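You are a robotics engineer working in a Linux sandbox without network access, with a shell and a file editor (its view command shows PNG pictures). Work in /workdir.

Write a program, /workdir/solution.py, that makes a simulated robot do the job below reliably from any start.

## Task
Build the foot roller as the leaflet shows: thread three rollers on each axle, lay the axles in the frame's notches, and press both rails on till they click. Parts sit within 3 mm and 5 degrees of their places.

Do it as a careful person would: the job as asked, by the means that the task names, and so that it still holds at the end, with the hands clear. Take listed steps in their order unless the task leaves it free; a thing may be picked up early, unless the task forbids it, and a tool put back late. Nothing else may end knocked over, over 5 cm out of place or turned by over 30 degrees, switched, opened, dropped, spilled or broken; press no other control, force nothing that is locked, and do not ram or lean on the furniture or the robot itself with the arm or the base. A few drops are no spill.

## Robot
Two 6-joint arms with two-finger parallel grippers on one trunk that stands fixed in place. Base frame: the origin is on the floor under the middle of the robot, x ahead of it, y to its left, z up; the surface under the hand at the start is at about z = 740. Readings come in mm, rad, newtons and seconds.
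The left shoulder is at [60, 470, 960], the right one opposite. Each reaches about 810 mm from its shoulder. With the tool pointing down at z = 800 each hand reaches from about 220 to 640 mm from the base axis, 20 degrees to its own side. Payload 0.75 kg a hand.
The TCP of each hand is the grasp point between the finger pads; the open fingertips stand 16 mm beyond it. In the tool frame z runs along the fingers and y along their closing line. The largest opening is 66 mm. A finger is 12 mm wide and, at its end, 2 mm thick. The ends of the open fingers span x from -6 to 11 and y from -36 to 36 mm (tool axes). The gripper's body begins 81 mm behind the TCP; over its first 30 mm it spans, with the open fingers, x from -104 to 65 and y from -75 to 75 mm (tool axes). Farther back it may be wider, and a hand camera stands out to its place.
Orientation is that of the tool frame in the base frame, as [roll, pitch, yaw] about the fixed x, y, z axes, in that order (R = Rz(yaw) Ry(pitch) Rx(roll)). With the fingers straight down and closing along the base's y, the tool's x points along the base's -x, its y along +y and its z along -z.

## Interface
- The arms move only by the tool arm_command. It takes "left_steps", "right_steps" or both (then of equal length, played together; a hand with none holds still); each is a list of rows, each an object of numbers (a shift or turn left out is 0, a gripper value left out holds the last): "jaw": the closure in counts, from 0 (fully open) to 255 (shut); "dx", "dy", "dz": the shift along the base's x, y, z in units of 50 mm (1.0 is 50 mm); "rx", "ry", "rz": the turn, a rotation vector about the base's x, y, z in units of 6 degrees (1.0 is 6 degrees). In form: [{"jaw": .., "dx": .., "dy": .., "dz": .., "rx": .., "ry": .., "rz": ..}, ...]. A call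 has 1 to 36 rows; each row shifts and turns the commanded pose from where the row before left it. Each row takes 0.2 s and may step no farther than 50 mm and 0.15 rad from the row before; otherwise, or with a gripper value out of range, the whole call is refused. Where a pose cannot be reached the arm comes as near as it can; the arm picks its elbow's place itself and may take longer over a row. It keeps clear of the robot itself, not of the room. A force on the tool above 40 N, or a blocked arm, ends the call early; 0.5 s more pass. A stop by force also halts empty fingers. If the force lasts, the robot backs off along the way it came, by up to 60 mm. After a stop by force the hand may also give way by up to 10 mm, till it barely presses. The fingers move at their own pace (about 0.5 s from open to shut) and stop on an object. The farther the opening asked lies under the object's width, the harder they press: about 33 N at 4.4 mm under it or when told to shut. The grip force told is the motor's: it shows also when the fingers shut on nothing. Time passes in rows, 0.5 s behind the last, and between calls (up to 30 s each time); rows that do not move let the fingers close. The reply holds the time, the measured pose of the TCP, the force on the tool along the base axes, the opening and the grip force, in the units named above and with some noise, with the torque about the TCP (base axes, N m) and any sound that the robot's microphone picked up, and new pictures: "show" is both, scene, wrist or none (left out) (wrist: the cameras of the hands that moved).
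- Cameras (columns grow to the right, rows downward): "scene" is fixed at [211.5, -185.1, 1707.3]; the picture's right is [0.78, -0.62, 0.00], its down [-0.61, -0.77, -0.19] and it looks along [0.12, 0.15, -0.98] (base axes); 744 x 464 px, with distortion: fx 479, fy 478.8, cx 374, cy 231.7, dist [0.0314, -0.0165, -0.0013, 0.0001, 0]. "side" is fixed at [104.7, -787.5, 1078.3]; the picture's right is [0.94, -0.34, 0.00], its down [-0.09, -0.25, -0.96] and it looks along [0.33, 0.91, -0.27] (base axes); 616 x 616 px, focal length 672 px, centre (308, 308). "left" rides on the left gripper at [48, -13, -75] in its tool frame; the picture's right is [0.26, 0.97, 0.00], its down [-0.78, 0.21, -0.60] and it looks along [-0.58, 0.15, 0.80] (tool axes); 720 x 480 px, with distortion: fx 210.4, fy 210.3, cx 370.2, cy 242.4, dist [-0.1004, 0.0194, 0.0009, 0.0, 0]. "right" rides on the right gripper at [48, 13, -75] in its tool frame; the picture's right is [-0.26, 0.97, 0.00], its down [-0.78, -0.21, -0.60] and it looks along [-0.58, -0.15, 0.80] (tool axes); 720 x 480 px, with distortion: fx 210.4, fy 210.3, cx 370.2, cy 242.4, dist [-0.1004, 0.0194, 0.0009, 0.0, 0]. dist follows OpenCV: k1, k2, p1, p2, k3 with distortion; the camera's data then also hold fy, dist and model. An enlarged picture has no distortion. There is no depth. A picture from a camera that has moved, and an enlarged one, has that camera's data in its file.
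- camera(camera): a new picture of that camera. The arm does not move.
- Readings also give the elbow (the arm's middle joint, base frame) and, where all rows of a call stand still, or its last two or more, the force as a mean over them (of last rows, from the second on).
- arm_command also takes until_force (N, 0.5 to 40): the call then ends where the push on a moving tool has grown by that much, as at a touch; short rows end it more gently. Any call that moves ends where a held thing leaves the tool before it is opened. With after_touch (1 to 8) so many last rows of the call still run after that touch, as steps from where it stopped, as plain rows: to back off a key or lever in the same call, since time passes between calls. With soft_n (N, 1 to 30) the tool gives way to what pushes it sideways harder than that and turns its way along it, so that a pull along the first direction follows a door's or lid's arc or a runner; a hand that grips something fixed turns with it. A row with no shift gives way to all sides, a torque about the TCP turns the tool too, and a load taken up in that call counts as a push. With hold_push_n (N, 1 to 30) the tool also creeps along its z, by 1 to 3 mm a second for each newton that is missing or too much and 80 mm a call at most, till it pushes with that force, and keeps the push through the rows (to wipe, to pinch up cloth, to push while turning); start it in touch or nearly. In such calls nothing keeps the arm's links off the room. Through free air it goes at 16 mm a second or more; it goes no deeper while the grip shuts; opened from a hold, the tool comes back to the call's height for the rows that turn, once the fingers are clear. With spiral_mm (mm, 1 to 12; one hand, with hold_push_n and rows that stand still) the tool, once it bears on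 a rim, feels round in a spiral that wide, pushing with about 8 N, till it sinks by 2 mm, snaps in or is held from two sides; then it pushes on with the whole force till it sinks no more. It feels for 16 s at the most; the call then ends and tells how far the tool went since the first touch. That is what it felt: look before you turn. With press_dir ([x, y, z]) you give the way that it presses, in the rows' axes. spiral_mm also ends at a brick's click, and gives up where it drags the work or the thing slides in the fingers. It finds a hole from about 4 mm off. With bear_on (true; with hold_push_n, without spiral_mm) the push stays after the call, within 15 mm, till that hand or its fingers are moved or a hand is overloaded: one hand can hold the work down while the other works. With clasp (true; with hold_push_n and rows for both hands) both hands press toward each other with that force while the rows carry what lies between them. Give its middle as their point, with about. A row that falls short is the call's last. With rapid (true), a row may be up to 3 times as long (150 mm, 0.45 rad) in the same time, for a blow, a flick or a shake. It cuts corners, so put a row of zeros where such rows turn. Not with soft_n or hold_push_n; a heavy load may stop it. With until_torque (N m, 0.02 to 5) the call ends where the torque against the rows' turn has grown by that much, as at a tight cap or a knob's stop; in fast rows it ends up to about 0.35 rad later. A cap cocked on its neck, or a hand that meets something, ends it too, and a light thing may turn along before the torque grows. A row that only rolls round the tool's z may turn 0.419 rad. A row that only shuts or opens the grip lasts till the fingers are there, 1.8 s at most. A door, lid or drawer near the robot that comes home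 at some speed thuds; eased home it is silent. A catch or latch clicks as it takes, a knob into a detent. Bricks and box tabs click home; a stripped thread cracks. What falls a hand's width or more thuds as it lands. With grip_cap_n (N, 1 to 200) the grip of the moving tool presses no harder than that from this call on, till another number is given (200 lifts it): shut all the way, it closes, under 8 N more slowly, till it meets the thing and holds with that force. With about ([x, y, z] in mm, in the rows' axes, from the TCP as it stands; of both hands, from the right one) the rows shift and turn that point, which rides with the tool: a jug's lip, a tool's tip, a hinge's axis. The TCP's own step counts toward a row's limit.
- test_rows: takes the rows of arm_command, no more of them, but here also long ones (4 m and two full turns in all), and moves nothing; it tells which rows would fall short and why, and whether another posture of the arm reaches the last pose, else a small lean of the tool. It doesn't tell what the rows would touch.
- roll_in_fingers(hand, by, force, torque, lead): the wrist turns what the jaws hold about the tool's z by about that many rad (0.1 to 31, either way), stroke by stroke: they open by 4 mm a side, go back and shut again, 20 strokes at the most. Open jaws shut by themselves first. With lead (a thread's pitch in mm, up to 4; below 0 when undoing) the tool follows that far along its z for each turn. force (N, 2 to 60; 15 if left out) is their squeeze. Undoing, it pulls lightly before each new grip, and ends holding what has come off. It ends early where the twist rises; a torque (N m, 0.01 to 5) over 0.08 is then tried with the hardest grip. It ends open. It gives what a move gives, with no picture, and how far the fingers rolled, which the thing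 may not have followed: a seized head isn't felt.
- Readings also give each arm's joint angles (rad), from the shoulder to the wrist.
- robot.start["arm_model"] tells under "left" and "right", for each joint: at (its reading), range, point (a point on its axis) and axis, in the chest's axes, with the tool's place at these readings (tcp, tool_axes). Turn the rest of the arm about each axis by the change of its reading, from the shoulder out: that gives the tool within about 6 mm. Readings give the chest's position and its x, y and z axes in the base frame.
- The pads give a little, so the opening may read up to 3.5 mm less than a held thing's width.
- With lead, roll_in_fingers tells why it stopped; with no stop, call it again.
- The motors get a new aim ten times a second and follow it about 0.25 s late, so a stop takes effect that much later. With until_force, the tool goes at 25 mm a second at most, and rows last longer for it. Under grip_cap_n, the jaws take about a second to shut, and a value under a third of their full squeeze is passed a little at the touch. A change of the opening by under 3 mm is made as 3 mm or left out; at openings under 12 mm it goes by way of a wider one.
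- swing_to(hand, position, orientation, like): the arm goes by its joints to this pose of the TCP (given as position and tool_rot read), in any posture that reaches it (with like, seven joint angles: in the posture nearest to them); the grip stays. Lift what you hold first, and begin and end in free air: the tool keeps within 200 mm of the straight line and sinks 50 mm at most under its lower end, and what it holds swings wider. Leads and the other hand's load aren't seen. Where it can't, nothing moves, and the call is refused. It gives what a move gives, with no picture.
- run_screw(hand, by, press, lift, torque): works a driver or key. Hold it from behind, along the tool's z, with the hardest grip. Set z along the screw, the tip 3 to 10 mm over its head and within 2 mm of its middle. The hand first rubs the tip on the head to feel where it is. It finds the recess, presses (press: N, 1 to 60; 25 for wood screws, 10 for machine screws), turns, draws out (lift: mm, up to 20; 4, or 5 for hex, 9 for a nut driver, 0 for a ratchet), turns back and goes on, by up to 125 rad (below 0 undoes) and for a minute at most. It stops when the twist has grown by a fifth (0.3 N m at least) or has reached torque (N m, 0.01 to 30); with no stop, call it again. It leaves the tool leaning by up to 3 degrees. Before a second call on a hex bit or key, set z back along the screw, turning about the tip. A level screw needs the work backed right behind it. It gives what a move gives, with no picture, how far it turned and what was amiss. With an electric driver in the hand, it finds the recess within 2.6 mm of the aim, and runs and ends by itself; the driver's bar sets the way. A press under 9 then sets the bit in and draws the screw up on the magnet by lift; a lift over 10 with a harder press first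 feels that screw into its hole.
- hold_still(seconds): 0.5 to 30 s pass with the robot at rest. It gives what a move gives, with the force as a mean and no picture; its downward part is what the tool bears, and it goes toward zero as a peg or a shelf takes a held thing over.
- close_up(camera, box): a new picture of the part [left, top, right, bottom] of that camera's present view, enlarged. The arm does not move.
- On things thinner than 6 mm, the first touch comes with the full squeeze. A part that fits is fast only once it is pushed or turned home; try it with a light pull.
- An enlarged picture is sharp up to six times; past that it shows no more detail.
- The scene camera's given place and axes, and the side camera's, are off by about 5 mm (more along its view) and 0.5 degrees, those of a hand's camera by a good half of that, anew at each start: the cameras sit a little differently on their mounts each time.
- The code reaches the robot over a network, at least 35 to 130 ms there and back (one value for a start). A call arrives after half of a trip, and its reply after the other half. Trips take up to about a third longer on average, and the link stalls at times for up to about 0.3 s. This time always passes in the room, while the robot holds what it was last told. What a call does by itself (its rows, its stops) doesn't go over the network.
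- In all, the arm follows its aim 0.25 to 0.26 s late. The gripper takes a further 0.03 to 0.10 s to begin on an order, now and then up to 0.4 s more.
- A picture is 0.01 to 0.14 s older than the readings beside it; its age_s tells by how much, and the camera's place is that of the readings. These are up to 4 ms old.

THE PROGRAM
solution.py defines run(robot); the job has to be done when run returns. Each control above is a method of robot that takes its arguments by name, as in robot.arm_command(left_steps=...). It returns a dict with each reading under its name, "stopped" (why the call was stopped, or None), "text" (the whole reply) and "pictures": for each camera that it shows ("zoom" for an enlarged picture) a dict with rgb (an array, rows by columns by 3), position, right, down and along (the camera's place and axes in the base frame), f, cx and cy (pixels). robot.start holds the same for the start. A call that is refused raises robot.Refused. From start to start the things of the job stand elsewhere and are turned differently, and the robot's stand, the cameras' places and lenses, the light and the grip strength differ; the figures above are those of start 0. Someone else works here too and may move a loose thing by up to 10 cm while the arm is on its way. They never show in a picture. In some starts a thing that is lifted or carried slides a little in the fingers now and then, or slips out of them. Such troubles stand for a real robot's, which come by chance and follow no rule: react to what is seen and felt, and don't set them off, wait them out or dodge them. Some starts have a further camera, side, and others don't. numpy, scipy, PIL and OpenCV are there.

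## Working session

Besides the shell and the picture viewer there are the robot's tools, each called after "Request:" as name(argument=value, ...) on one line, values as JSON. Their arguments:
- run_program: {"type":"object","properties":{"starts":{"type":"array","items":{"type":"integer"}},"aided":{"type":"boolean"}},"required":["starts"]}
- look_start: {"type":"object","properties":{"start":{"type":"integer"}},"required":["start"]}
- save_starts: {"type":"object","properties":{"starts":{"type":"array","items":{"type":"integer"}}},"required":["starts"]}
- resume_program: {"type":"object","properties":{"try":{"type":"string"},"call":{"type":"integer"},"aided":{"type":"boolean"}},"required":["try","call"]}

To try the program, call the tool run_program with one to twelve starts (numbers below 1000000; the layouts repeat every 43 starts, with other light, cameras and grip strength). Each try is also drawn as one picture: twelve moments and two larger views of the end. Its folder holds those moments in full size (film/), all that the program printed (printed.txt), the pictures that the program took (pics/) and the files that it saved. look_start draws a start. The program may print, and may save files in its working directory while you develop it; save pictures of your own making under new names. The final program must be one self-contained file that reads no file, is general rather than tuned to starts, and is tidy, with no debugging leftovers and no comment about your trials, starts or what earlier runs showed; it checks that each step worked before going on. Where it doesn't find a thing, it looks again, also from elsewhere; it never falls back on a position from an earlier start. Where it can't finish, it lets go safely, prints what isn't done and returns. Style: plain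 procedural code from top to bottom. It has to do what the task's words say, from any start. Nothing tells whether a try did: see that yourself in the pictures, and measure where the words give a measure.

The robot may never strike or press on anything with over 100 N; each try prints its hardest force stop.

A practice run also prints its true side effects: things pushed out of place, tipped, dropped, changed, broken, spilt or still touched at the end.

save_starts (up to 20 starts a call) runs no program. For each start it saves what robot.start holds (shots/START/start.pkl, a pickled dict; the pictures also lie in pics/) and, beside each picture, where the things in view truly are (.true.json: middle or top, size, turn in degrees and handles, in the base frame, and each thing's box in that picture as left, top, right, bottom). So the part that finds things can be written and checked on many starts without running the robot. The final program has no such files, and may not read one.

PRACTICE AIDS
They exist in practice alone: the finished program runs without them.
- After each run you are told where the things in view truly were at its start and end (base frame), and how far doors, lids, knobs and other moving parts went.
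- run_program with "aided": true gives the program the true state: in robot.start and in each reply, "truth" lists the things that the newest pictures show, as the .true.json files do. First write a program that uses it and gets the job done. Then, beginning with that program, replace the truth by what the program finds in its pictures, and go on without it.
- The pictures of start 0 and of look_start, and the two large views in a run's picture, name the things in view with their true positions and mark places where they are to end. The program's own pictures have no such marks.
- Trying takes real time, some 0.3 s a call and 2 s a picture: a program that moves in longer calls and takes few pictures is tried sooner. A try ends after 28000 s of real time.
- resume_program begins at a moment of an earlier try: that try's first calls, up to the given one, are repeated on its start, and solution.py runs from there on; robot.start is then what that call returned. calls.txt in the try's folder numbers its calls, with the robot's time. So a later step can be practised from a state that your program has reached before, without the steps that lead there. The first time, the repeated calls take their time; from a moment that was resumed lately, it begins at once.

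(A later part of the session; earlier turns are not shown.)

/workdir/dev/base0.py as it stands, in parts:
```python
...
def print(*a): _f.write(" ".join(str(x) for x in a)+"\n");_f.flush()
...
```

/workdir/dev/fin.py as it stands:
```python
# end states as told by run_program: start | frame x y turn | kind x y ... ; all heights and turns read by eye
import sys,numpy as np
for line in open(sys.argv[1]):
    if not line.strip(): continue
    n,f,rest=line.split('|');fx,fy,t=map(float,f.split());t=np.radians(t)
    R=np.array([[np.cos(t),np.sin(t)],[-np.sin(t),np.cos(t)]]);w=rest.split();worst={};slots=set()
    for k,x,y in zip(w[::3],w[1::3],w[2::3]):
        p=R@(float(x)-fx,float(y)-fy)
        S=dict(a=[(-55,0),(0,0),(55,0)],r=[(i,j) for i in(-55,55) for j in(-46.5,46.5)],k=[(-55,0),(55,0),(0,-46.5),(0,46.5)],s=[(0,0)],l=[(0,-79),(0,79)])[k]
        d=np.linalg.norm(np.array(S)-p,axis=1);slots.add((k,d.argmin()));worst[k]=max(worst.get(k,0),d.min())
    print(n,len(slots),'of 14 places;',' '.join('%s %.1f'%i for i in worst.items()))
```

View /tmp/m.jpg

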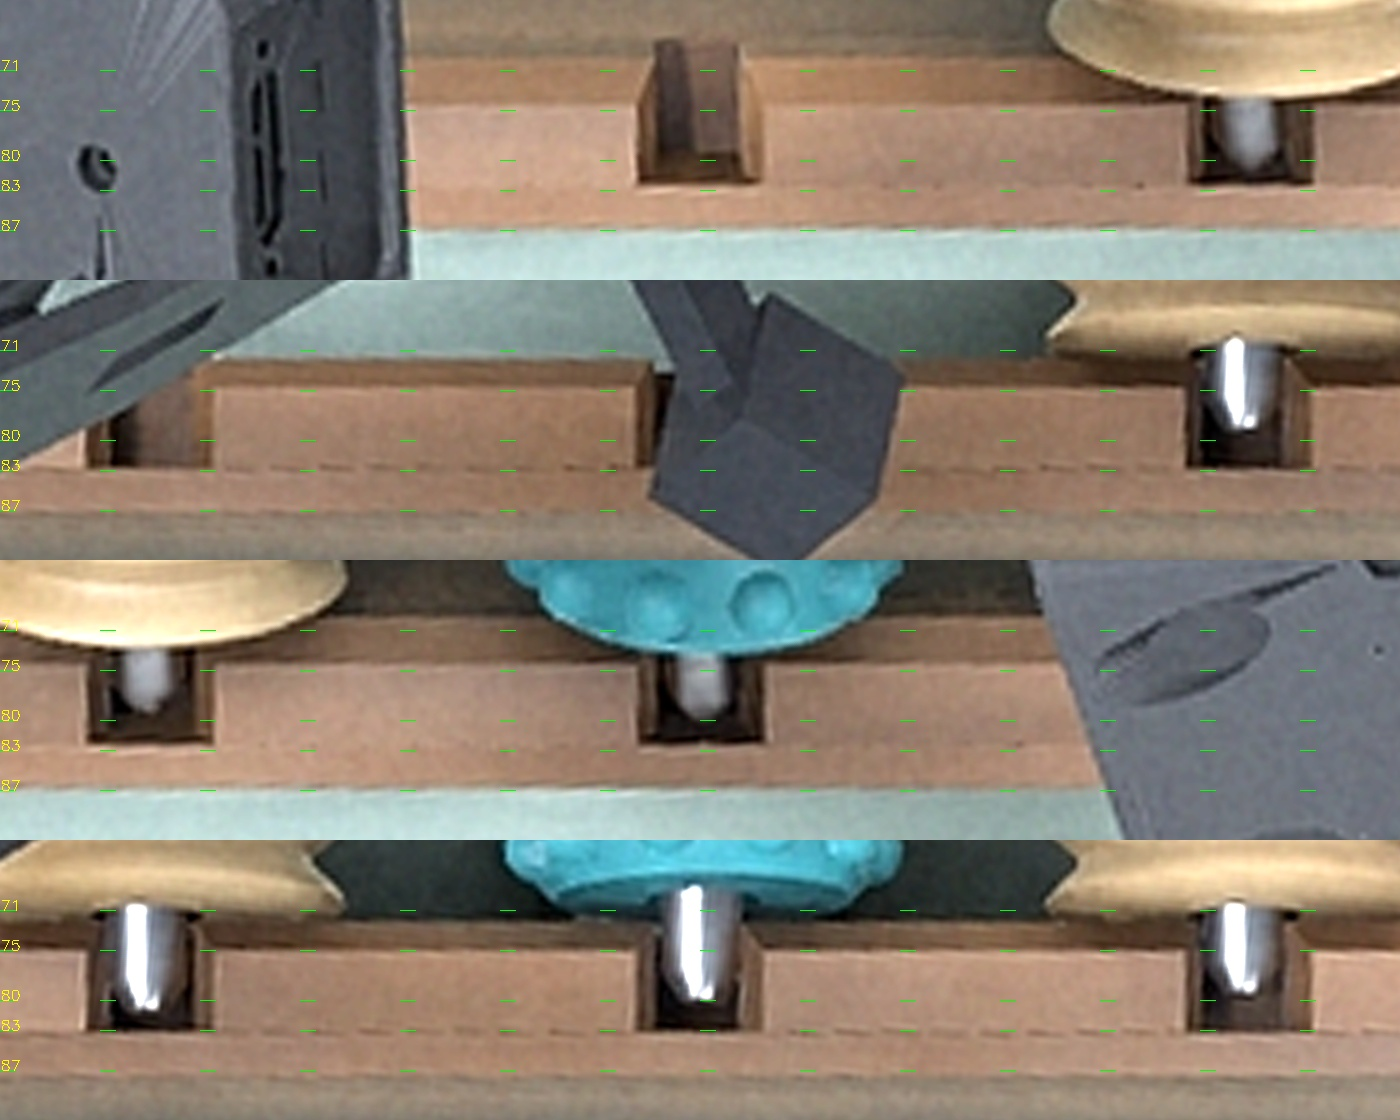

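Request:
run_program(starts=[1569,1618,1665,1713,1759,1805])

```text
start 1569: the program ran to its end; ended at 953 s after 737 calls; force stops 0; side effects: none; picture: runs/037_start1569/film.png
truly, at the start (base frame, mm): roller frame middle [517.0, -25.0, 766.0], turned -91.0 degrees; roller axle middle [470.0, -181.0, 762.0], turned -90.0 degrees; ribbed roller middle [402.0, 275.0, 768.0], turned -90.0 degrees; knobbly roller middle [402.0, 205.0, 768.0], turned -90.0 degrees; ribbed roller middle [480.0, 275.0, 768.0], turned -90.0 degrees; roller axle middle [470.0, -220.0, 762.0], turned -90.0 degrees; knobbly roller middle [480.0, 205.0, 768.0], turned -90.0 degrees; smooth roller middle [558.0, 275.0, 768.0], turned -90.0 degrees; knobbly roller middle [480.0, 135.0, 768.0], turned -90.0 degrees; roller axle middle [470.0, -257.0, 762.0], turned -90.0 degrees; ribbed roller middle [558.0, 205.0, 768.0], turned -90.0 degrees; knobbly roller middle [558.0, 135.0, 768.0], turned -90.0 degrees; ribbed roller middle [402.0, 135.0, 768.0], turned -90.0 degrees; keeper rail middle [289.0, 190.0, 747.0], turned 91.0 degrees; keeper rail middle [340.0, -133.0, 747.0], turned 100.0 degrees; leaflet middle [727.0, 36.0, 873.0], turned -91.0 degrees
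truly, at the end (base frame, mm): roller frame middle [397.0, -54.0, 766.0], turned -92.0 degrees; roller axle middle [397.0, -54.0, 779.0], turned -92.0 degrees; ribbed roller middle [348.0, -106.0, 778.0], turned -92.0 degrees; knobbly roller middle [399.0, 1.0, 778.0], turned -92.0 degrees; ribbed roller middle [445.0, -1.0, 778.0], turned -92.0 degrees; roller axle middle [395.0, -108.0, 779.0], turned -92.0 degrees; knobbly roller middle [394.0, -108.0, 778.0], turned -92.0 degrees; smooth roller middle [398.0, -54.0, 778.0], turned -92.0 degrees; knobbly roller middle [352.0, -52.0, 778.0], turned -92.0 degrees; roller axle middle [400.0, 1.0, 779.0], turned 88.0 degrees; ribbed roller middle [440.0, -110.0, 778.0], turned -92.0 degrees; knobbly roller middle [444.0, -56.0, 778.0], turned -92.0 degrees; ribbed roller middle [353.0, 3.0, 778.0], turned -92.0 degrees; keeper rail middle [476.0, -57.0, 792.0], turned 88.0 degrees; keeper rail middle [318.0, -50.0, 792.0], turned 88.0 degrees; star knob middle [385.0, -445.0, 750.0], turned 90.0 degrees
The foot roller is built.

start 1618: the program ran to its end; ended at 958 s after 710 calls; force stops 0; side effects: none; picture: runs/037_start1618/film.png
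truly, at the start (base frame, mm): roller frame middle [522.0, -38.0, 766.0], turned -91.0 degrees; roller axle middle [470.0, -181.0, 762.0], turned -90.0 degrees; ribbed roller middle [402.0, 275.0, 768.0], turned -90.0 degrees; knobbly roller middle [402.0, 205.0, 768.0], turned -90.0 degrees; ribbed roller middle [480.0, 275.0, 768.0], turned -90.0 degrees; roller axle middle [470.0, -221.0, 762.0], turned -90.0 degrees; knobbly roller middle [480.0, 205.0, 768.0], turned -90.0 degrees; smooth roller middle [558.0, 275.0, 768.0], turned -90.0 degrees; knobbly roller middle [480.0, 135.0, 768.0], turned -90.0 degrees; roller axle middle [470.0, -257.0, 762.0], turned -90.0 degrees; ribbed roller middle [558.0, 205.0, 768.0], turned -90.0 degrees; knobbly roller middle [558.0, 135.0, 768.0], turned -90.0 degrees; ribbed roller middle [402.0, 135.0, 768.0], turned -90.0 degrees; keeper rail middle [286.0, 240.0, 747.0], turned 104.0 degrees; keeper rail middle [348.0, -50.0, 747.0], turned 60.0 degrees; scrap tray middle [490.0, 430.0, 755.0], turned -88.0 degrees
truly, at the end (base frame, mm): roller frame middle [435.0, -49.0, 766.0], turned -93.0 degrees; roller axle middle [436.0, -49.0, 779.0], turned -93.0 degrees; ribbed roller middle [385.0, -101.0, 778.0], turned -93.0 degrees; knobbly roller middle [439.0, 6.0, 778.0], turned -93.0 degrees; ribbed roller middle [486.0, 3.0, 778.0], turned -93.0 degrees; roller axle middle [433.0, -104.0, 779.0], turned -93.0 degrees; knobbly roller middle [431.0, -103.0, 778.0], turned -93.0 degrees; smooth roller middle [436.0, -49.0, 778.0], turned -93.0 degrees; knobbly roller middle [390.0, -47.0, 778.0], turned -93.0 degrees; roller axle middle [439.0, 6.0, 779.0], turned -93.0 degrees; ribbed roller middle [480.0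, -106.0, 778.0], turned -93.0 degrees; knobbly roller middle [483.0, -52.0, 778.0], turned -93.0 degrees; ribbed roller middle [393.0, 8.0, 778.0], turned -93.0 degrees; keeper rail middle [514.0, -53.0, 792.0], turned -93.0 degrees; keeper rail middle [356.0, -45.0, 792.0], turned 87.0 degrees; star knob middle [385.0, -445.0, 750.0], turned 90.0 degrees
The foot roller is built.

start 1665: the program ran to its end; ended at 945 s after 727 calls; force stops 0; side effects: none; picture: runs/037_start1665/film.png
truly, at the start (base frame, mm): roller frame middle [518.0, -42.0, 766.0], turned -87.0 degrees; roller axle middle [470.0, -181.0, 762.0], turned -90.0 degrees; ribbed roller middle [402.0, 275.0, 768.0], turned -90.0 degrees; knobbly roller middle [402.0, 205.0, 768.0], turned -90.0 degrees; ribbed roller middle [480.0, 275.0, 768.0], turned -90.0 degrees; roller axle middle [470.0, -221.0, 762.0], turned -90.0 degrees; knobbly roller middle [480.0, 205.0, 768.0], turned -90.0 degrees; smooth roller middle [558.0, 275.0, 768.0], turned -90.0 degrees; knobbly roller middle [480.0, 135.0, 768.0], turned -90.0 degrees; roller axle middle [470.0, -257.0, 762.0], turned -90.0 degrees; ribbed roller middle [558.0, 205.0, 768.0], turned -90.0 degrees; knobbly roller middle [558.0, 135.0, 768.0], turned -90.0 degrees; ribbed roller middle [402.0, 135.0, 768.0], turned -90.0 degrees; keeper rail middle [315.0, -90.0, 747.0], turned -80.0 degrees; keeper rail middle [305.0, 172.0, 747.0], turned 97.0 degrees; scrap tray middle [490.0, 430.0, 755.0], turned -88.0 degrees
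truly, at the end (base frame, mm): roller frame middle [431.0, -51.0, 766.0], turned -87.0 degrees; roller axle middle [431.0, -51.0, 779.0], turned -87.0 degrees; ribbed roller middle [389.0, -109.0, 778.0], turned -87.0 degrees; knobbly roller middle [429.0, 3.0, 778.0], turned -87.0 degrees; ribbed roller middle [475.0, 5.0, 778.0], turned -87.0 degrees; roller axle middle [434.0, -107.0, 779.0], turned -87.0 degrees; knobbly roller middle [435.0, -107.0, 778.0], turned -87.0 degrees; smooth roller middle [432.0, -51.0, 778.0], turned -87.0 degrees; knobbly roller middle [386.0, -53.0, 778.0], turned -87.0 degrees; roller axle middle [430.0, 3.0, 779.0], turned 93.0 degrees; ribbed roller middle [481.0, -104.0, 778.0], turned -87.0 degrees; knobbly roller middle [478.0, -49.0, 778.0], turned -87.0 degrees; ribbed roller middle [383.0, 1.0, 778.0], turned -87.0 degrees; keeper rail middle [353.0, -55.0, 792.0], turned -87.0 degrees; keeper rail middle [510.0, -47.0, 792.0], turned 93.0 degrees; star knob middle [385.0, -445.0, 750.0], turned 90.0 degrees
The foot roller is built.

start 1713: the program ran to its end; ended at 1032 s after 757 calls; force stops 0; side effects: none; picture: runs/037_start1713/film.png
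truly, at the start (base frame, mm): roller frame middle [561.0, 75.0, 766.0], turned -89.0 degrees; roller axle middle [520.0, -81.0, 762.0], turned -90.0 degrees; ribbed roller middle [452.0, 375.0, 768.0], turned -90.0 degrees; knobbly roller middle [452.0, 305.0, 768.0], turned -90.0 degrees; ribbed roller middle [530.0, 375.0, 768.0], turned -90.0 degrees; roller axle middle [520.0, -120.0, 762.0], turned -90.0 degrees; knobbly roller middle [530.0, 305.0, 768.0], turned -90.0 degrees; smooth roller middle [608.0, 375.0, 768.0], turned -90.0 degrees; knobbly roller middle [530.0, 235.0, 768.0], turned -90.0 degrees; roller axle middle [520.0, -157.0, 762.0], turned -90.0 degrees; ribbed roller middle [608.0, 305.0, 768.0], turned -90.0 degrees; knobbly roller middle [608.0, 235.0, 768.0], turned -90.0 degrees; ribbed roller middle [452.0, 235.0, 768.0], turned -90.0 degrees; keeper rail middle [358.0, 84.0, 747.0], turned -106.0 degrees; keeper rail middle [421.0, 85.0, 747.0], turned -91.0 degrees; scrap tray middle [540.0, 530.0, 755.0], turned -88.0 degrees
truly, at the end (base frame, mm): roller frame middle [514.0, 89.0, 766.0], turned -89.0 degrees; roller axle middle [515.0, 88.0, 779.0], turned 91.0 degrees; ribbed roller middle [469.0, 33.0, 778.0], turned -89.0 degrees; knobbly roller middle [514.0, 143.0, 778.0], turned -89.0 degrees; ribbed roller middle [560.0, 144.0, 778.0], turned -89.0 degrees; roller axle middle [516.0, 34.0, 779.0], turned -89.0 degrees; knobbly roller middle [516.0, 34.0, 778.0], turned -89.0 degrees; smooth roller middle [515.0, 88.0, 778.0], turned -89.0 degrees; knobbly roller middle [469.0, 88.0, 778.0], turned -89.0 degrees; roller axle middle [513.0, 143.0, 779.0], turned 91.0 degrees; ribbed roller middle [562.0, 34.0,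 778.0], turned -89.0 degrees; knobbly roller middle [561.0, 89.0, 778.0], turned -89.0 degrees; ribbed roller middle [468.0, 143.0, 778.0], turned -89.0 degrees; keeper rail middle [593.0, 90.0, 792.0], turned -89.0 degrees; keeper rail middle [435.0, 88.0, 792.0], turned -89.0 degrees; stack weight middle [410.0, -480.0, 746.0], turned -87.0 degrees
Trouble: the frame did not come between the fingers
The foot roller is built.

start 1759: the program ran to its end; ended at 1022 s after 768 calls; force stops 0; side effects: none; picture: runs/037_start1759/film.png
truly, at the start (base frame, mm): roller frame middle [525.0, -90.0, 766.0], turned -90.0 degrees; roller axle middle [470.0, -231.0, 762.0], turned -90.0 degrees; ribbed roller middle [402.0, 225.0, 768.0], turned -90.0 degrees; knobbly roller middle [402.0, 155.0, 768.0], turned -90.0 degrees; ribbed roller middle [480.0, 225.0, 768.0], turned -90.0 degrees; roller axle middle [470.0, -270.0, 762.0], turned -90.0 degrees; knobbly roller middle [480.0, 155.0, 768.0], turned -90.0 degrees; smooth roller middle [558.0, 225.0, 768.0], turned -90.0 degrees; knobbly roller middle [480.0, 85.0, 768.0], turned -90.0 degrees; roller axle middle [470.0, -307.0, 762.0], turned -90.0 degrees; ribbed roller middle [558.0, 155.0, 768.0], turned -90.0 degrees; knobbly roller middle [558.0, 85.0, 768.0], turned -90.0 degrees; ribbed roller middle [402.0, 85.0, 768.0], turned -90.0 degrees; keeper rail middle [302.0, -16.0, 747.0], turned -82.0 degrees; keeper rail middle [377.0, -75.0, 747.0], turned -73.0 degrees; star knob middle [385.0, -495.0, 750.0], turned 90.0 degrees
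truly, at the end (base frame, mm): roller frame middle [448.0, -100.0, 766.0], turned -92.0 degrees; roller axle middle [446.0, -99.0, 779.0], turned 88.0 degrees; ribbed roller middle [399.0, -152.0, 778.0], turned -92.0 degrees; knobbly roller middle [452.0, -45.0, 778.0], turned -92.0 degrees; ribbed roller middle [498.0, -47.0, 778.0], turned -92.0 degrees; roller axle middle [445.0, -154.0, 779.0], turned -92.0 degrees; knobbly roller middle [447.0, -154.0, 778.0], turned -92.0 degrees; smooth roller middle [448.0, -99.0, 778.0], turned -92.0 degrees; knobbly roller middle [401.0, -97.0, 778.0], turned -92.0 degrees; roller axle middle [452.0, -45.0, 779.0], turned -92.0 degrees; ribbed roller middle [493.0, -156.0, 778.0], turned -92.0 degrees; knobbly roller middle [495.0, -101.0, 778.0], turned -92.0 degrees; ribbed roller middle [406.0, -43.0, 778.0], turned -92.0 degrees; keeper rail middle [527.0, -103.0, 792.0], turned -92.0 degrees; keeper rail middle [369.0, -96.0, 792.0], turned -92.0 degrees; star knob middle [385.0, -495.0, 750.0], turned 90.0 degrees
Trouble: the rail is no longer where it was
The foot roller is built.

start 1805: the program ran to its end; ended at 963 s after 756 calls; force stops 0; side effects: none; picture: runs/037_start1805/film.png
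truly, at the start (base frame, mm): roller frame middle [482.0, -33.0, 766.0], turned 177.0 degrees; roller axle middle [470.0, -181.0, 762.0], turned -90.0 degrees; ribbed roller middle [402.0, 275.0, 768.0], turned -90.0 degrees; knobbly roller middle [402.0, 205.0, 768.0], turned -90.0 degrees; ribbed roller middle [480.0, 275.0, 768.0], turned -90.0 degrees; roller axle middle [470.0, -220.0, 762.0], turned -90.0 degrees; knobbly roller middle [480.0, 205.0, 768.0], turned -90.0 degrees; smooth roller middle [558.0, 275.0, 768.0], turned -90.0 degrees; knobbly roller middle [480.0, 135.0, 768.0], turned -90.0 degrees; roller axle middle [470.0, -257.0, 762.0], turned -90.0 degrees; ribbed roller middle [558.0, 205.0, 768.0], turned -90.0 degrees; knobbly roller middle [558.0, 135.0, 768.0], turned -90.0 degrees; ribbed roller middle [402.0, 135.0, 768.0], turned -90.0 degrees; keeper rail middle [349.0, -118.0, 747.0], turned -88.0 degrees; keeper rail middle [269.0, 111.0, 747.0], turned -94.0 degrees; scrap tray middle [490.0, 430.0, 755.0], turned -88.0 degrees
truly, at the end (base frame, mm): roller frame middle [482.0, -33.0, 766.0], turned 176.0 degrees; roller axle middle [483.0, -33.0, 779.0], turned -4.0 degrees; ribbed roller middle [540.0, 10.0, 778.0], turned 176.0 degrees; knobbly roller middle [428.0, -32.0, 778.0], turned 176.0 degrees; ribbed roller middle [425.0, -77.0, 778.0], turned 176.0 degrees; roller axle middle [537.0, -36.0, 779.0], turned -4.0 degrees; knobbly roller middle [537.0, -37.0, 778.0], turned 176.0 degrees; smooth roller middle [483.0, -34.0, 778.0], turned 176.0 degrees; knobbly roller middle [486.0, 12.0, 778.0], turned 176.0 degrees; roller axle middle [428.0, -28.0, 779.0], turned -4.0 degrees; ribbed roller middle [534.0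, -82.0, 778.0], turned 176.0 degrees; knobbly roller middle [480.0, -80.0, 778.0], turned 176.0 degrees; ribbed roller middle [430.0, 15.0, 778.0], turned 177.0 degrees; keeper rail middle [477.0, -112.0, 792.0], turned 176.0 degrees; keeper rail middle [487.0, 46.0, 792.0], turned -4.0 degrees; star knob middle [385.0, -445.0, 750.0], turned 90.0 degrees
The foot roller is built.
```

```bash
cd /workdir && cat >> /tmp/ends.txt <<'E'
1569|397 -54 -92|a 397 -54 r 348 -106 k 399 1 r 445 -1 a 395 -108 k 394 -108 s 398 -54 k 352 -52 a 400 1 r 440 -110 k 444 -56 r 353 3 l 476 -57 l 318 -50
1618|435 -49 -93|a 436 -49 r 385 -101 k 439 6 r 486 3 a 433 -104 k 431 -103 s 436 -49 k 390 -47 a 439 6 r 480 -106 k 483 -52 r 393 8 l 514 -53 l 356 -45
1665|431 -51 -87|a 431 -51 r 389 -109 k 429 3 r 475 5 a 434 -107 k 435 -107 s 432 -51 k 386 -53 a 430 3 r 481 -104 k 478 -49 r 383 1 l 353 -55 l 510 -47
1713|514 89 -89|a 515 88 r 469 33 k 514 143 r 560 144 a 516 34 k 516 34 s 515 88 k 469 88 a 513 143 r 562 34 k 561 89 r 468 143 l 593 90 l 435 88
1759|448 -100 -92|a 446 -99 r 399 -152 k 452 -45 r 498 -47 a 445 -154 k 447 -154 s 448 -99 k 401 -97 a 452 -45 r 493 -156 k 495 -101 r 406 -43 l 527 -103 l 369 -96
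1805|482 -33 176|a 483 -33 r 540 10 k 428 -32 r 425 -77 a 537 -36 k 537 -37 s 483 -34 k 486 12 a 428 -28 r 534 -82 k 480 -80 r 430 15 l 477 -112 l 487 46
E
python3 dev/fin.py /tmp/ends.txt | tail -6
python3 - <<'E'
import cv2,glob,numpy as np
ims=[]
for d in sorted(glob.glob('/workdir/runs/03[67]_start*')):
    im=cv2.imread(d+'/film.png')[600:1000,0:640];im=cv2.resize(im,None,fx=.6,fy=.6,interpolation=cv2.INTER_AREA)
    cv2.putText(im,d[-4:],(3,14),0,.5,(0,255,255));ims.append(im)
cv2.imwrite('/tmp/m.jpg',np.vstack([np.hstack(ims[i:i+4]) for i in (0,4,8)]))
E
```

```text
1569 14 of 14 places; a 1.1 r 1.7 k 1.5 s 1.0 l 1.2
1618 14 of 14 places; a 1.1 r 1.8 k 1.7 s 1.0 l 0.2
1665 14 of 14 places; a 2.1 r 1.7 k 1.6 s 1.0 l 0.9
1713 14 of 14 places; a 1.4 r 1.5 k 1.5 s 1.4 l 0.4
1759 14 of 14 places; a 2.2 r 2.6 k 2.1 s 1.0 l 1.2
1805 14 of 14 places; a 1.5 r 2.3 k 3.0 s 1.4 l 0.5
```

View /tmp/m.jpg

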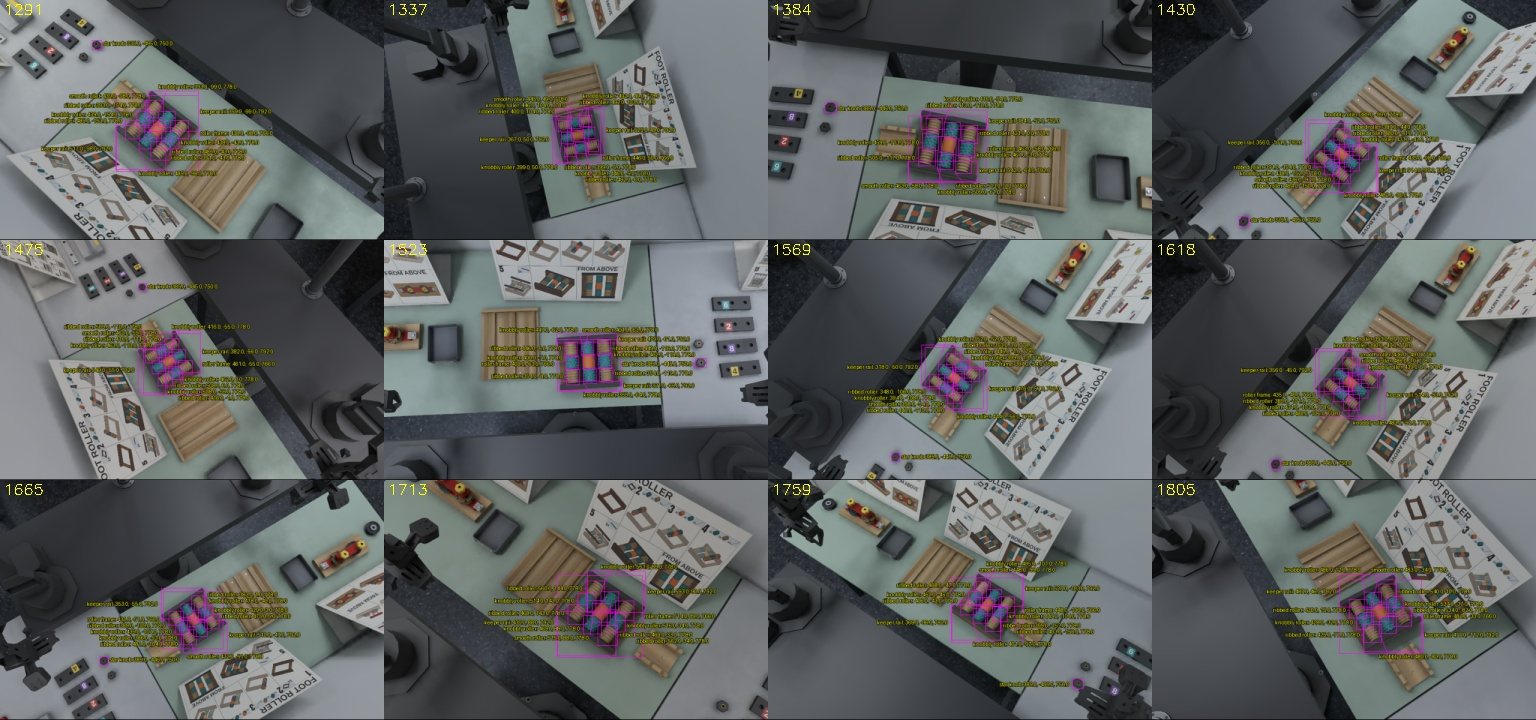

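```bash
cd /workdir && md5sum solution.py final_v1.py && wc -l solution.py && python3 -c "import ast;ast.parse(open('solution.py').read());print('parses')" && grep -nE "open\(|truth|pickle|imwrite|np\.load|np\.save|debug|TODO|start [0-9]" solution.py | head -20; ls
```

```text
d1d85459b0027292918f62f2697ef687  solution.py
d1d85459b0027292918f62f2697ef687  final_v1.py
1835 solution.py
parses
build.py
dev
final_v1.py
mont.py
pics
runs
shots
solution.py
src
src_v1
src_v2
src_v3
src_v4
st.sh
start0
tab.py
```

```bash
cd /workdir && ls runs | tail -30 | tr '\n' ' '; echo; ls runs | wc -l; ls runs/$(ls runs | tail -1); echo; cat tab.py; echo ------; cat mont.py; echo -----; ls -R runs | grep -E "2152|2209|2256|2303|2348|2394|2438|2484|2528|2575|2620" | head; ls shots | tr '\n' ' '
```

```text
032_start49 032_start60 033_start46 033_start50 033_start52 033_start57 033_start66 033_start71 034_start46 034_start52 034_start57 034_start71 035_start15 035_start25 035_start37 035_start53 035_start57 035_start89 036_start1291 036_start1337 036_start1384 036_start1430 036_start1475 036_start1523 037_start1569 037_start1618 037_start1665 037_start1713 037_start1759 037_start1805 
84
calls.txt
film
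film.png
pics
printed.txt
solution.py

import json,glob,pickle,sys
import numpy as np
for s in range(46):
    th={}
    for f in glob.glob(f'shots/{s}/pics/*.true.json'):
        for t in json.load(open(f))['things']:
            th[(t['name'],tuple(t['centre']))]=t
    if not th: continue
    st=pickle.load(open(f'shots/{s}/start.pkl','rb'))
    sm=[t['centre'] for t in th.values() if t['name']=='smooth roller']
    sm=sm[0] if sm else None
    rs=sorted([(t['centre'][1],t['centre'][0],t['name'][0]) for t in th.values() if t['name'].endswith('roller')])
    fr=[(t['centre'][:2],t['yaw']) for t in th.values() if t['name']=='roller frame']
    ra=[(t['centre'][:2],t['yaw']) for t in th.values() if t['name']=='keeper rail']
    ax=[t['centre'][:2] for t in th.values() if t['name']=='roller axle']
    lf=[t['centre'][:2] for t in th.values() if t['name']=='leaflet']
    oth=set(t['name'] for t in th.values())-{'keeper rail','roller frame','roller axle','leaflet','smooth roller','knobbly roller','ribbed roller','scrap tray'}
    f=lambda x:str(x).replace('.0','').replace(' ','')
    print(s,f(sm),''.join(r[2] for r in rs),'F',f(fr),'R',f(ra),'A',f(sorted(ax)[-1]),'L',f(lf),oth or '', 'side' in st['pictures'], f(np.round(st['pictures']['scene']['position']).tolist()), round(st['pictures']['scene']['f']))
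------
import sys
from PIL import Image, ImageDraw
def mont(files,cols,out='/tmp/m.png',scale=1.0):
    ims=[Image.open(f).convert('RGB') for f in files]
    if scale!=1: ims=[im.resize((int(im.width*scale),int(im.height*scale)),Image.LANCZOS) for im in ims]
    W=max(i.width for i in ims);H=max(i.height for i in ims)
    rows=(len(ims)+cols-1)//cols
    m=Image.new('RGB',(W*cols,H*rows))
    for i,im in enumerate(ims):
        ImageDraw.Draw(im).text((3,3),files[i].split('/')[-1],fill=(255,255,0))
        m.paste(im,((i%cols)*W,(i//cols)*H))
    m.save(out)
if __name__=='__main__':
    mont(sys.argv[4:],int(sys.argv[2]),sys.argv[1],float(sys.argv[3]))
-----
0 1 10 11 12 13 14 15 16 17 18 19 2 20 21 22 23 24 25 26 27 28 29 3 30 31 32 33 34 35 36 37 38 39 4 40 41 42 43 44 45 5 6 7 8 9 
```

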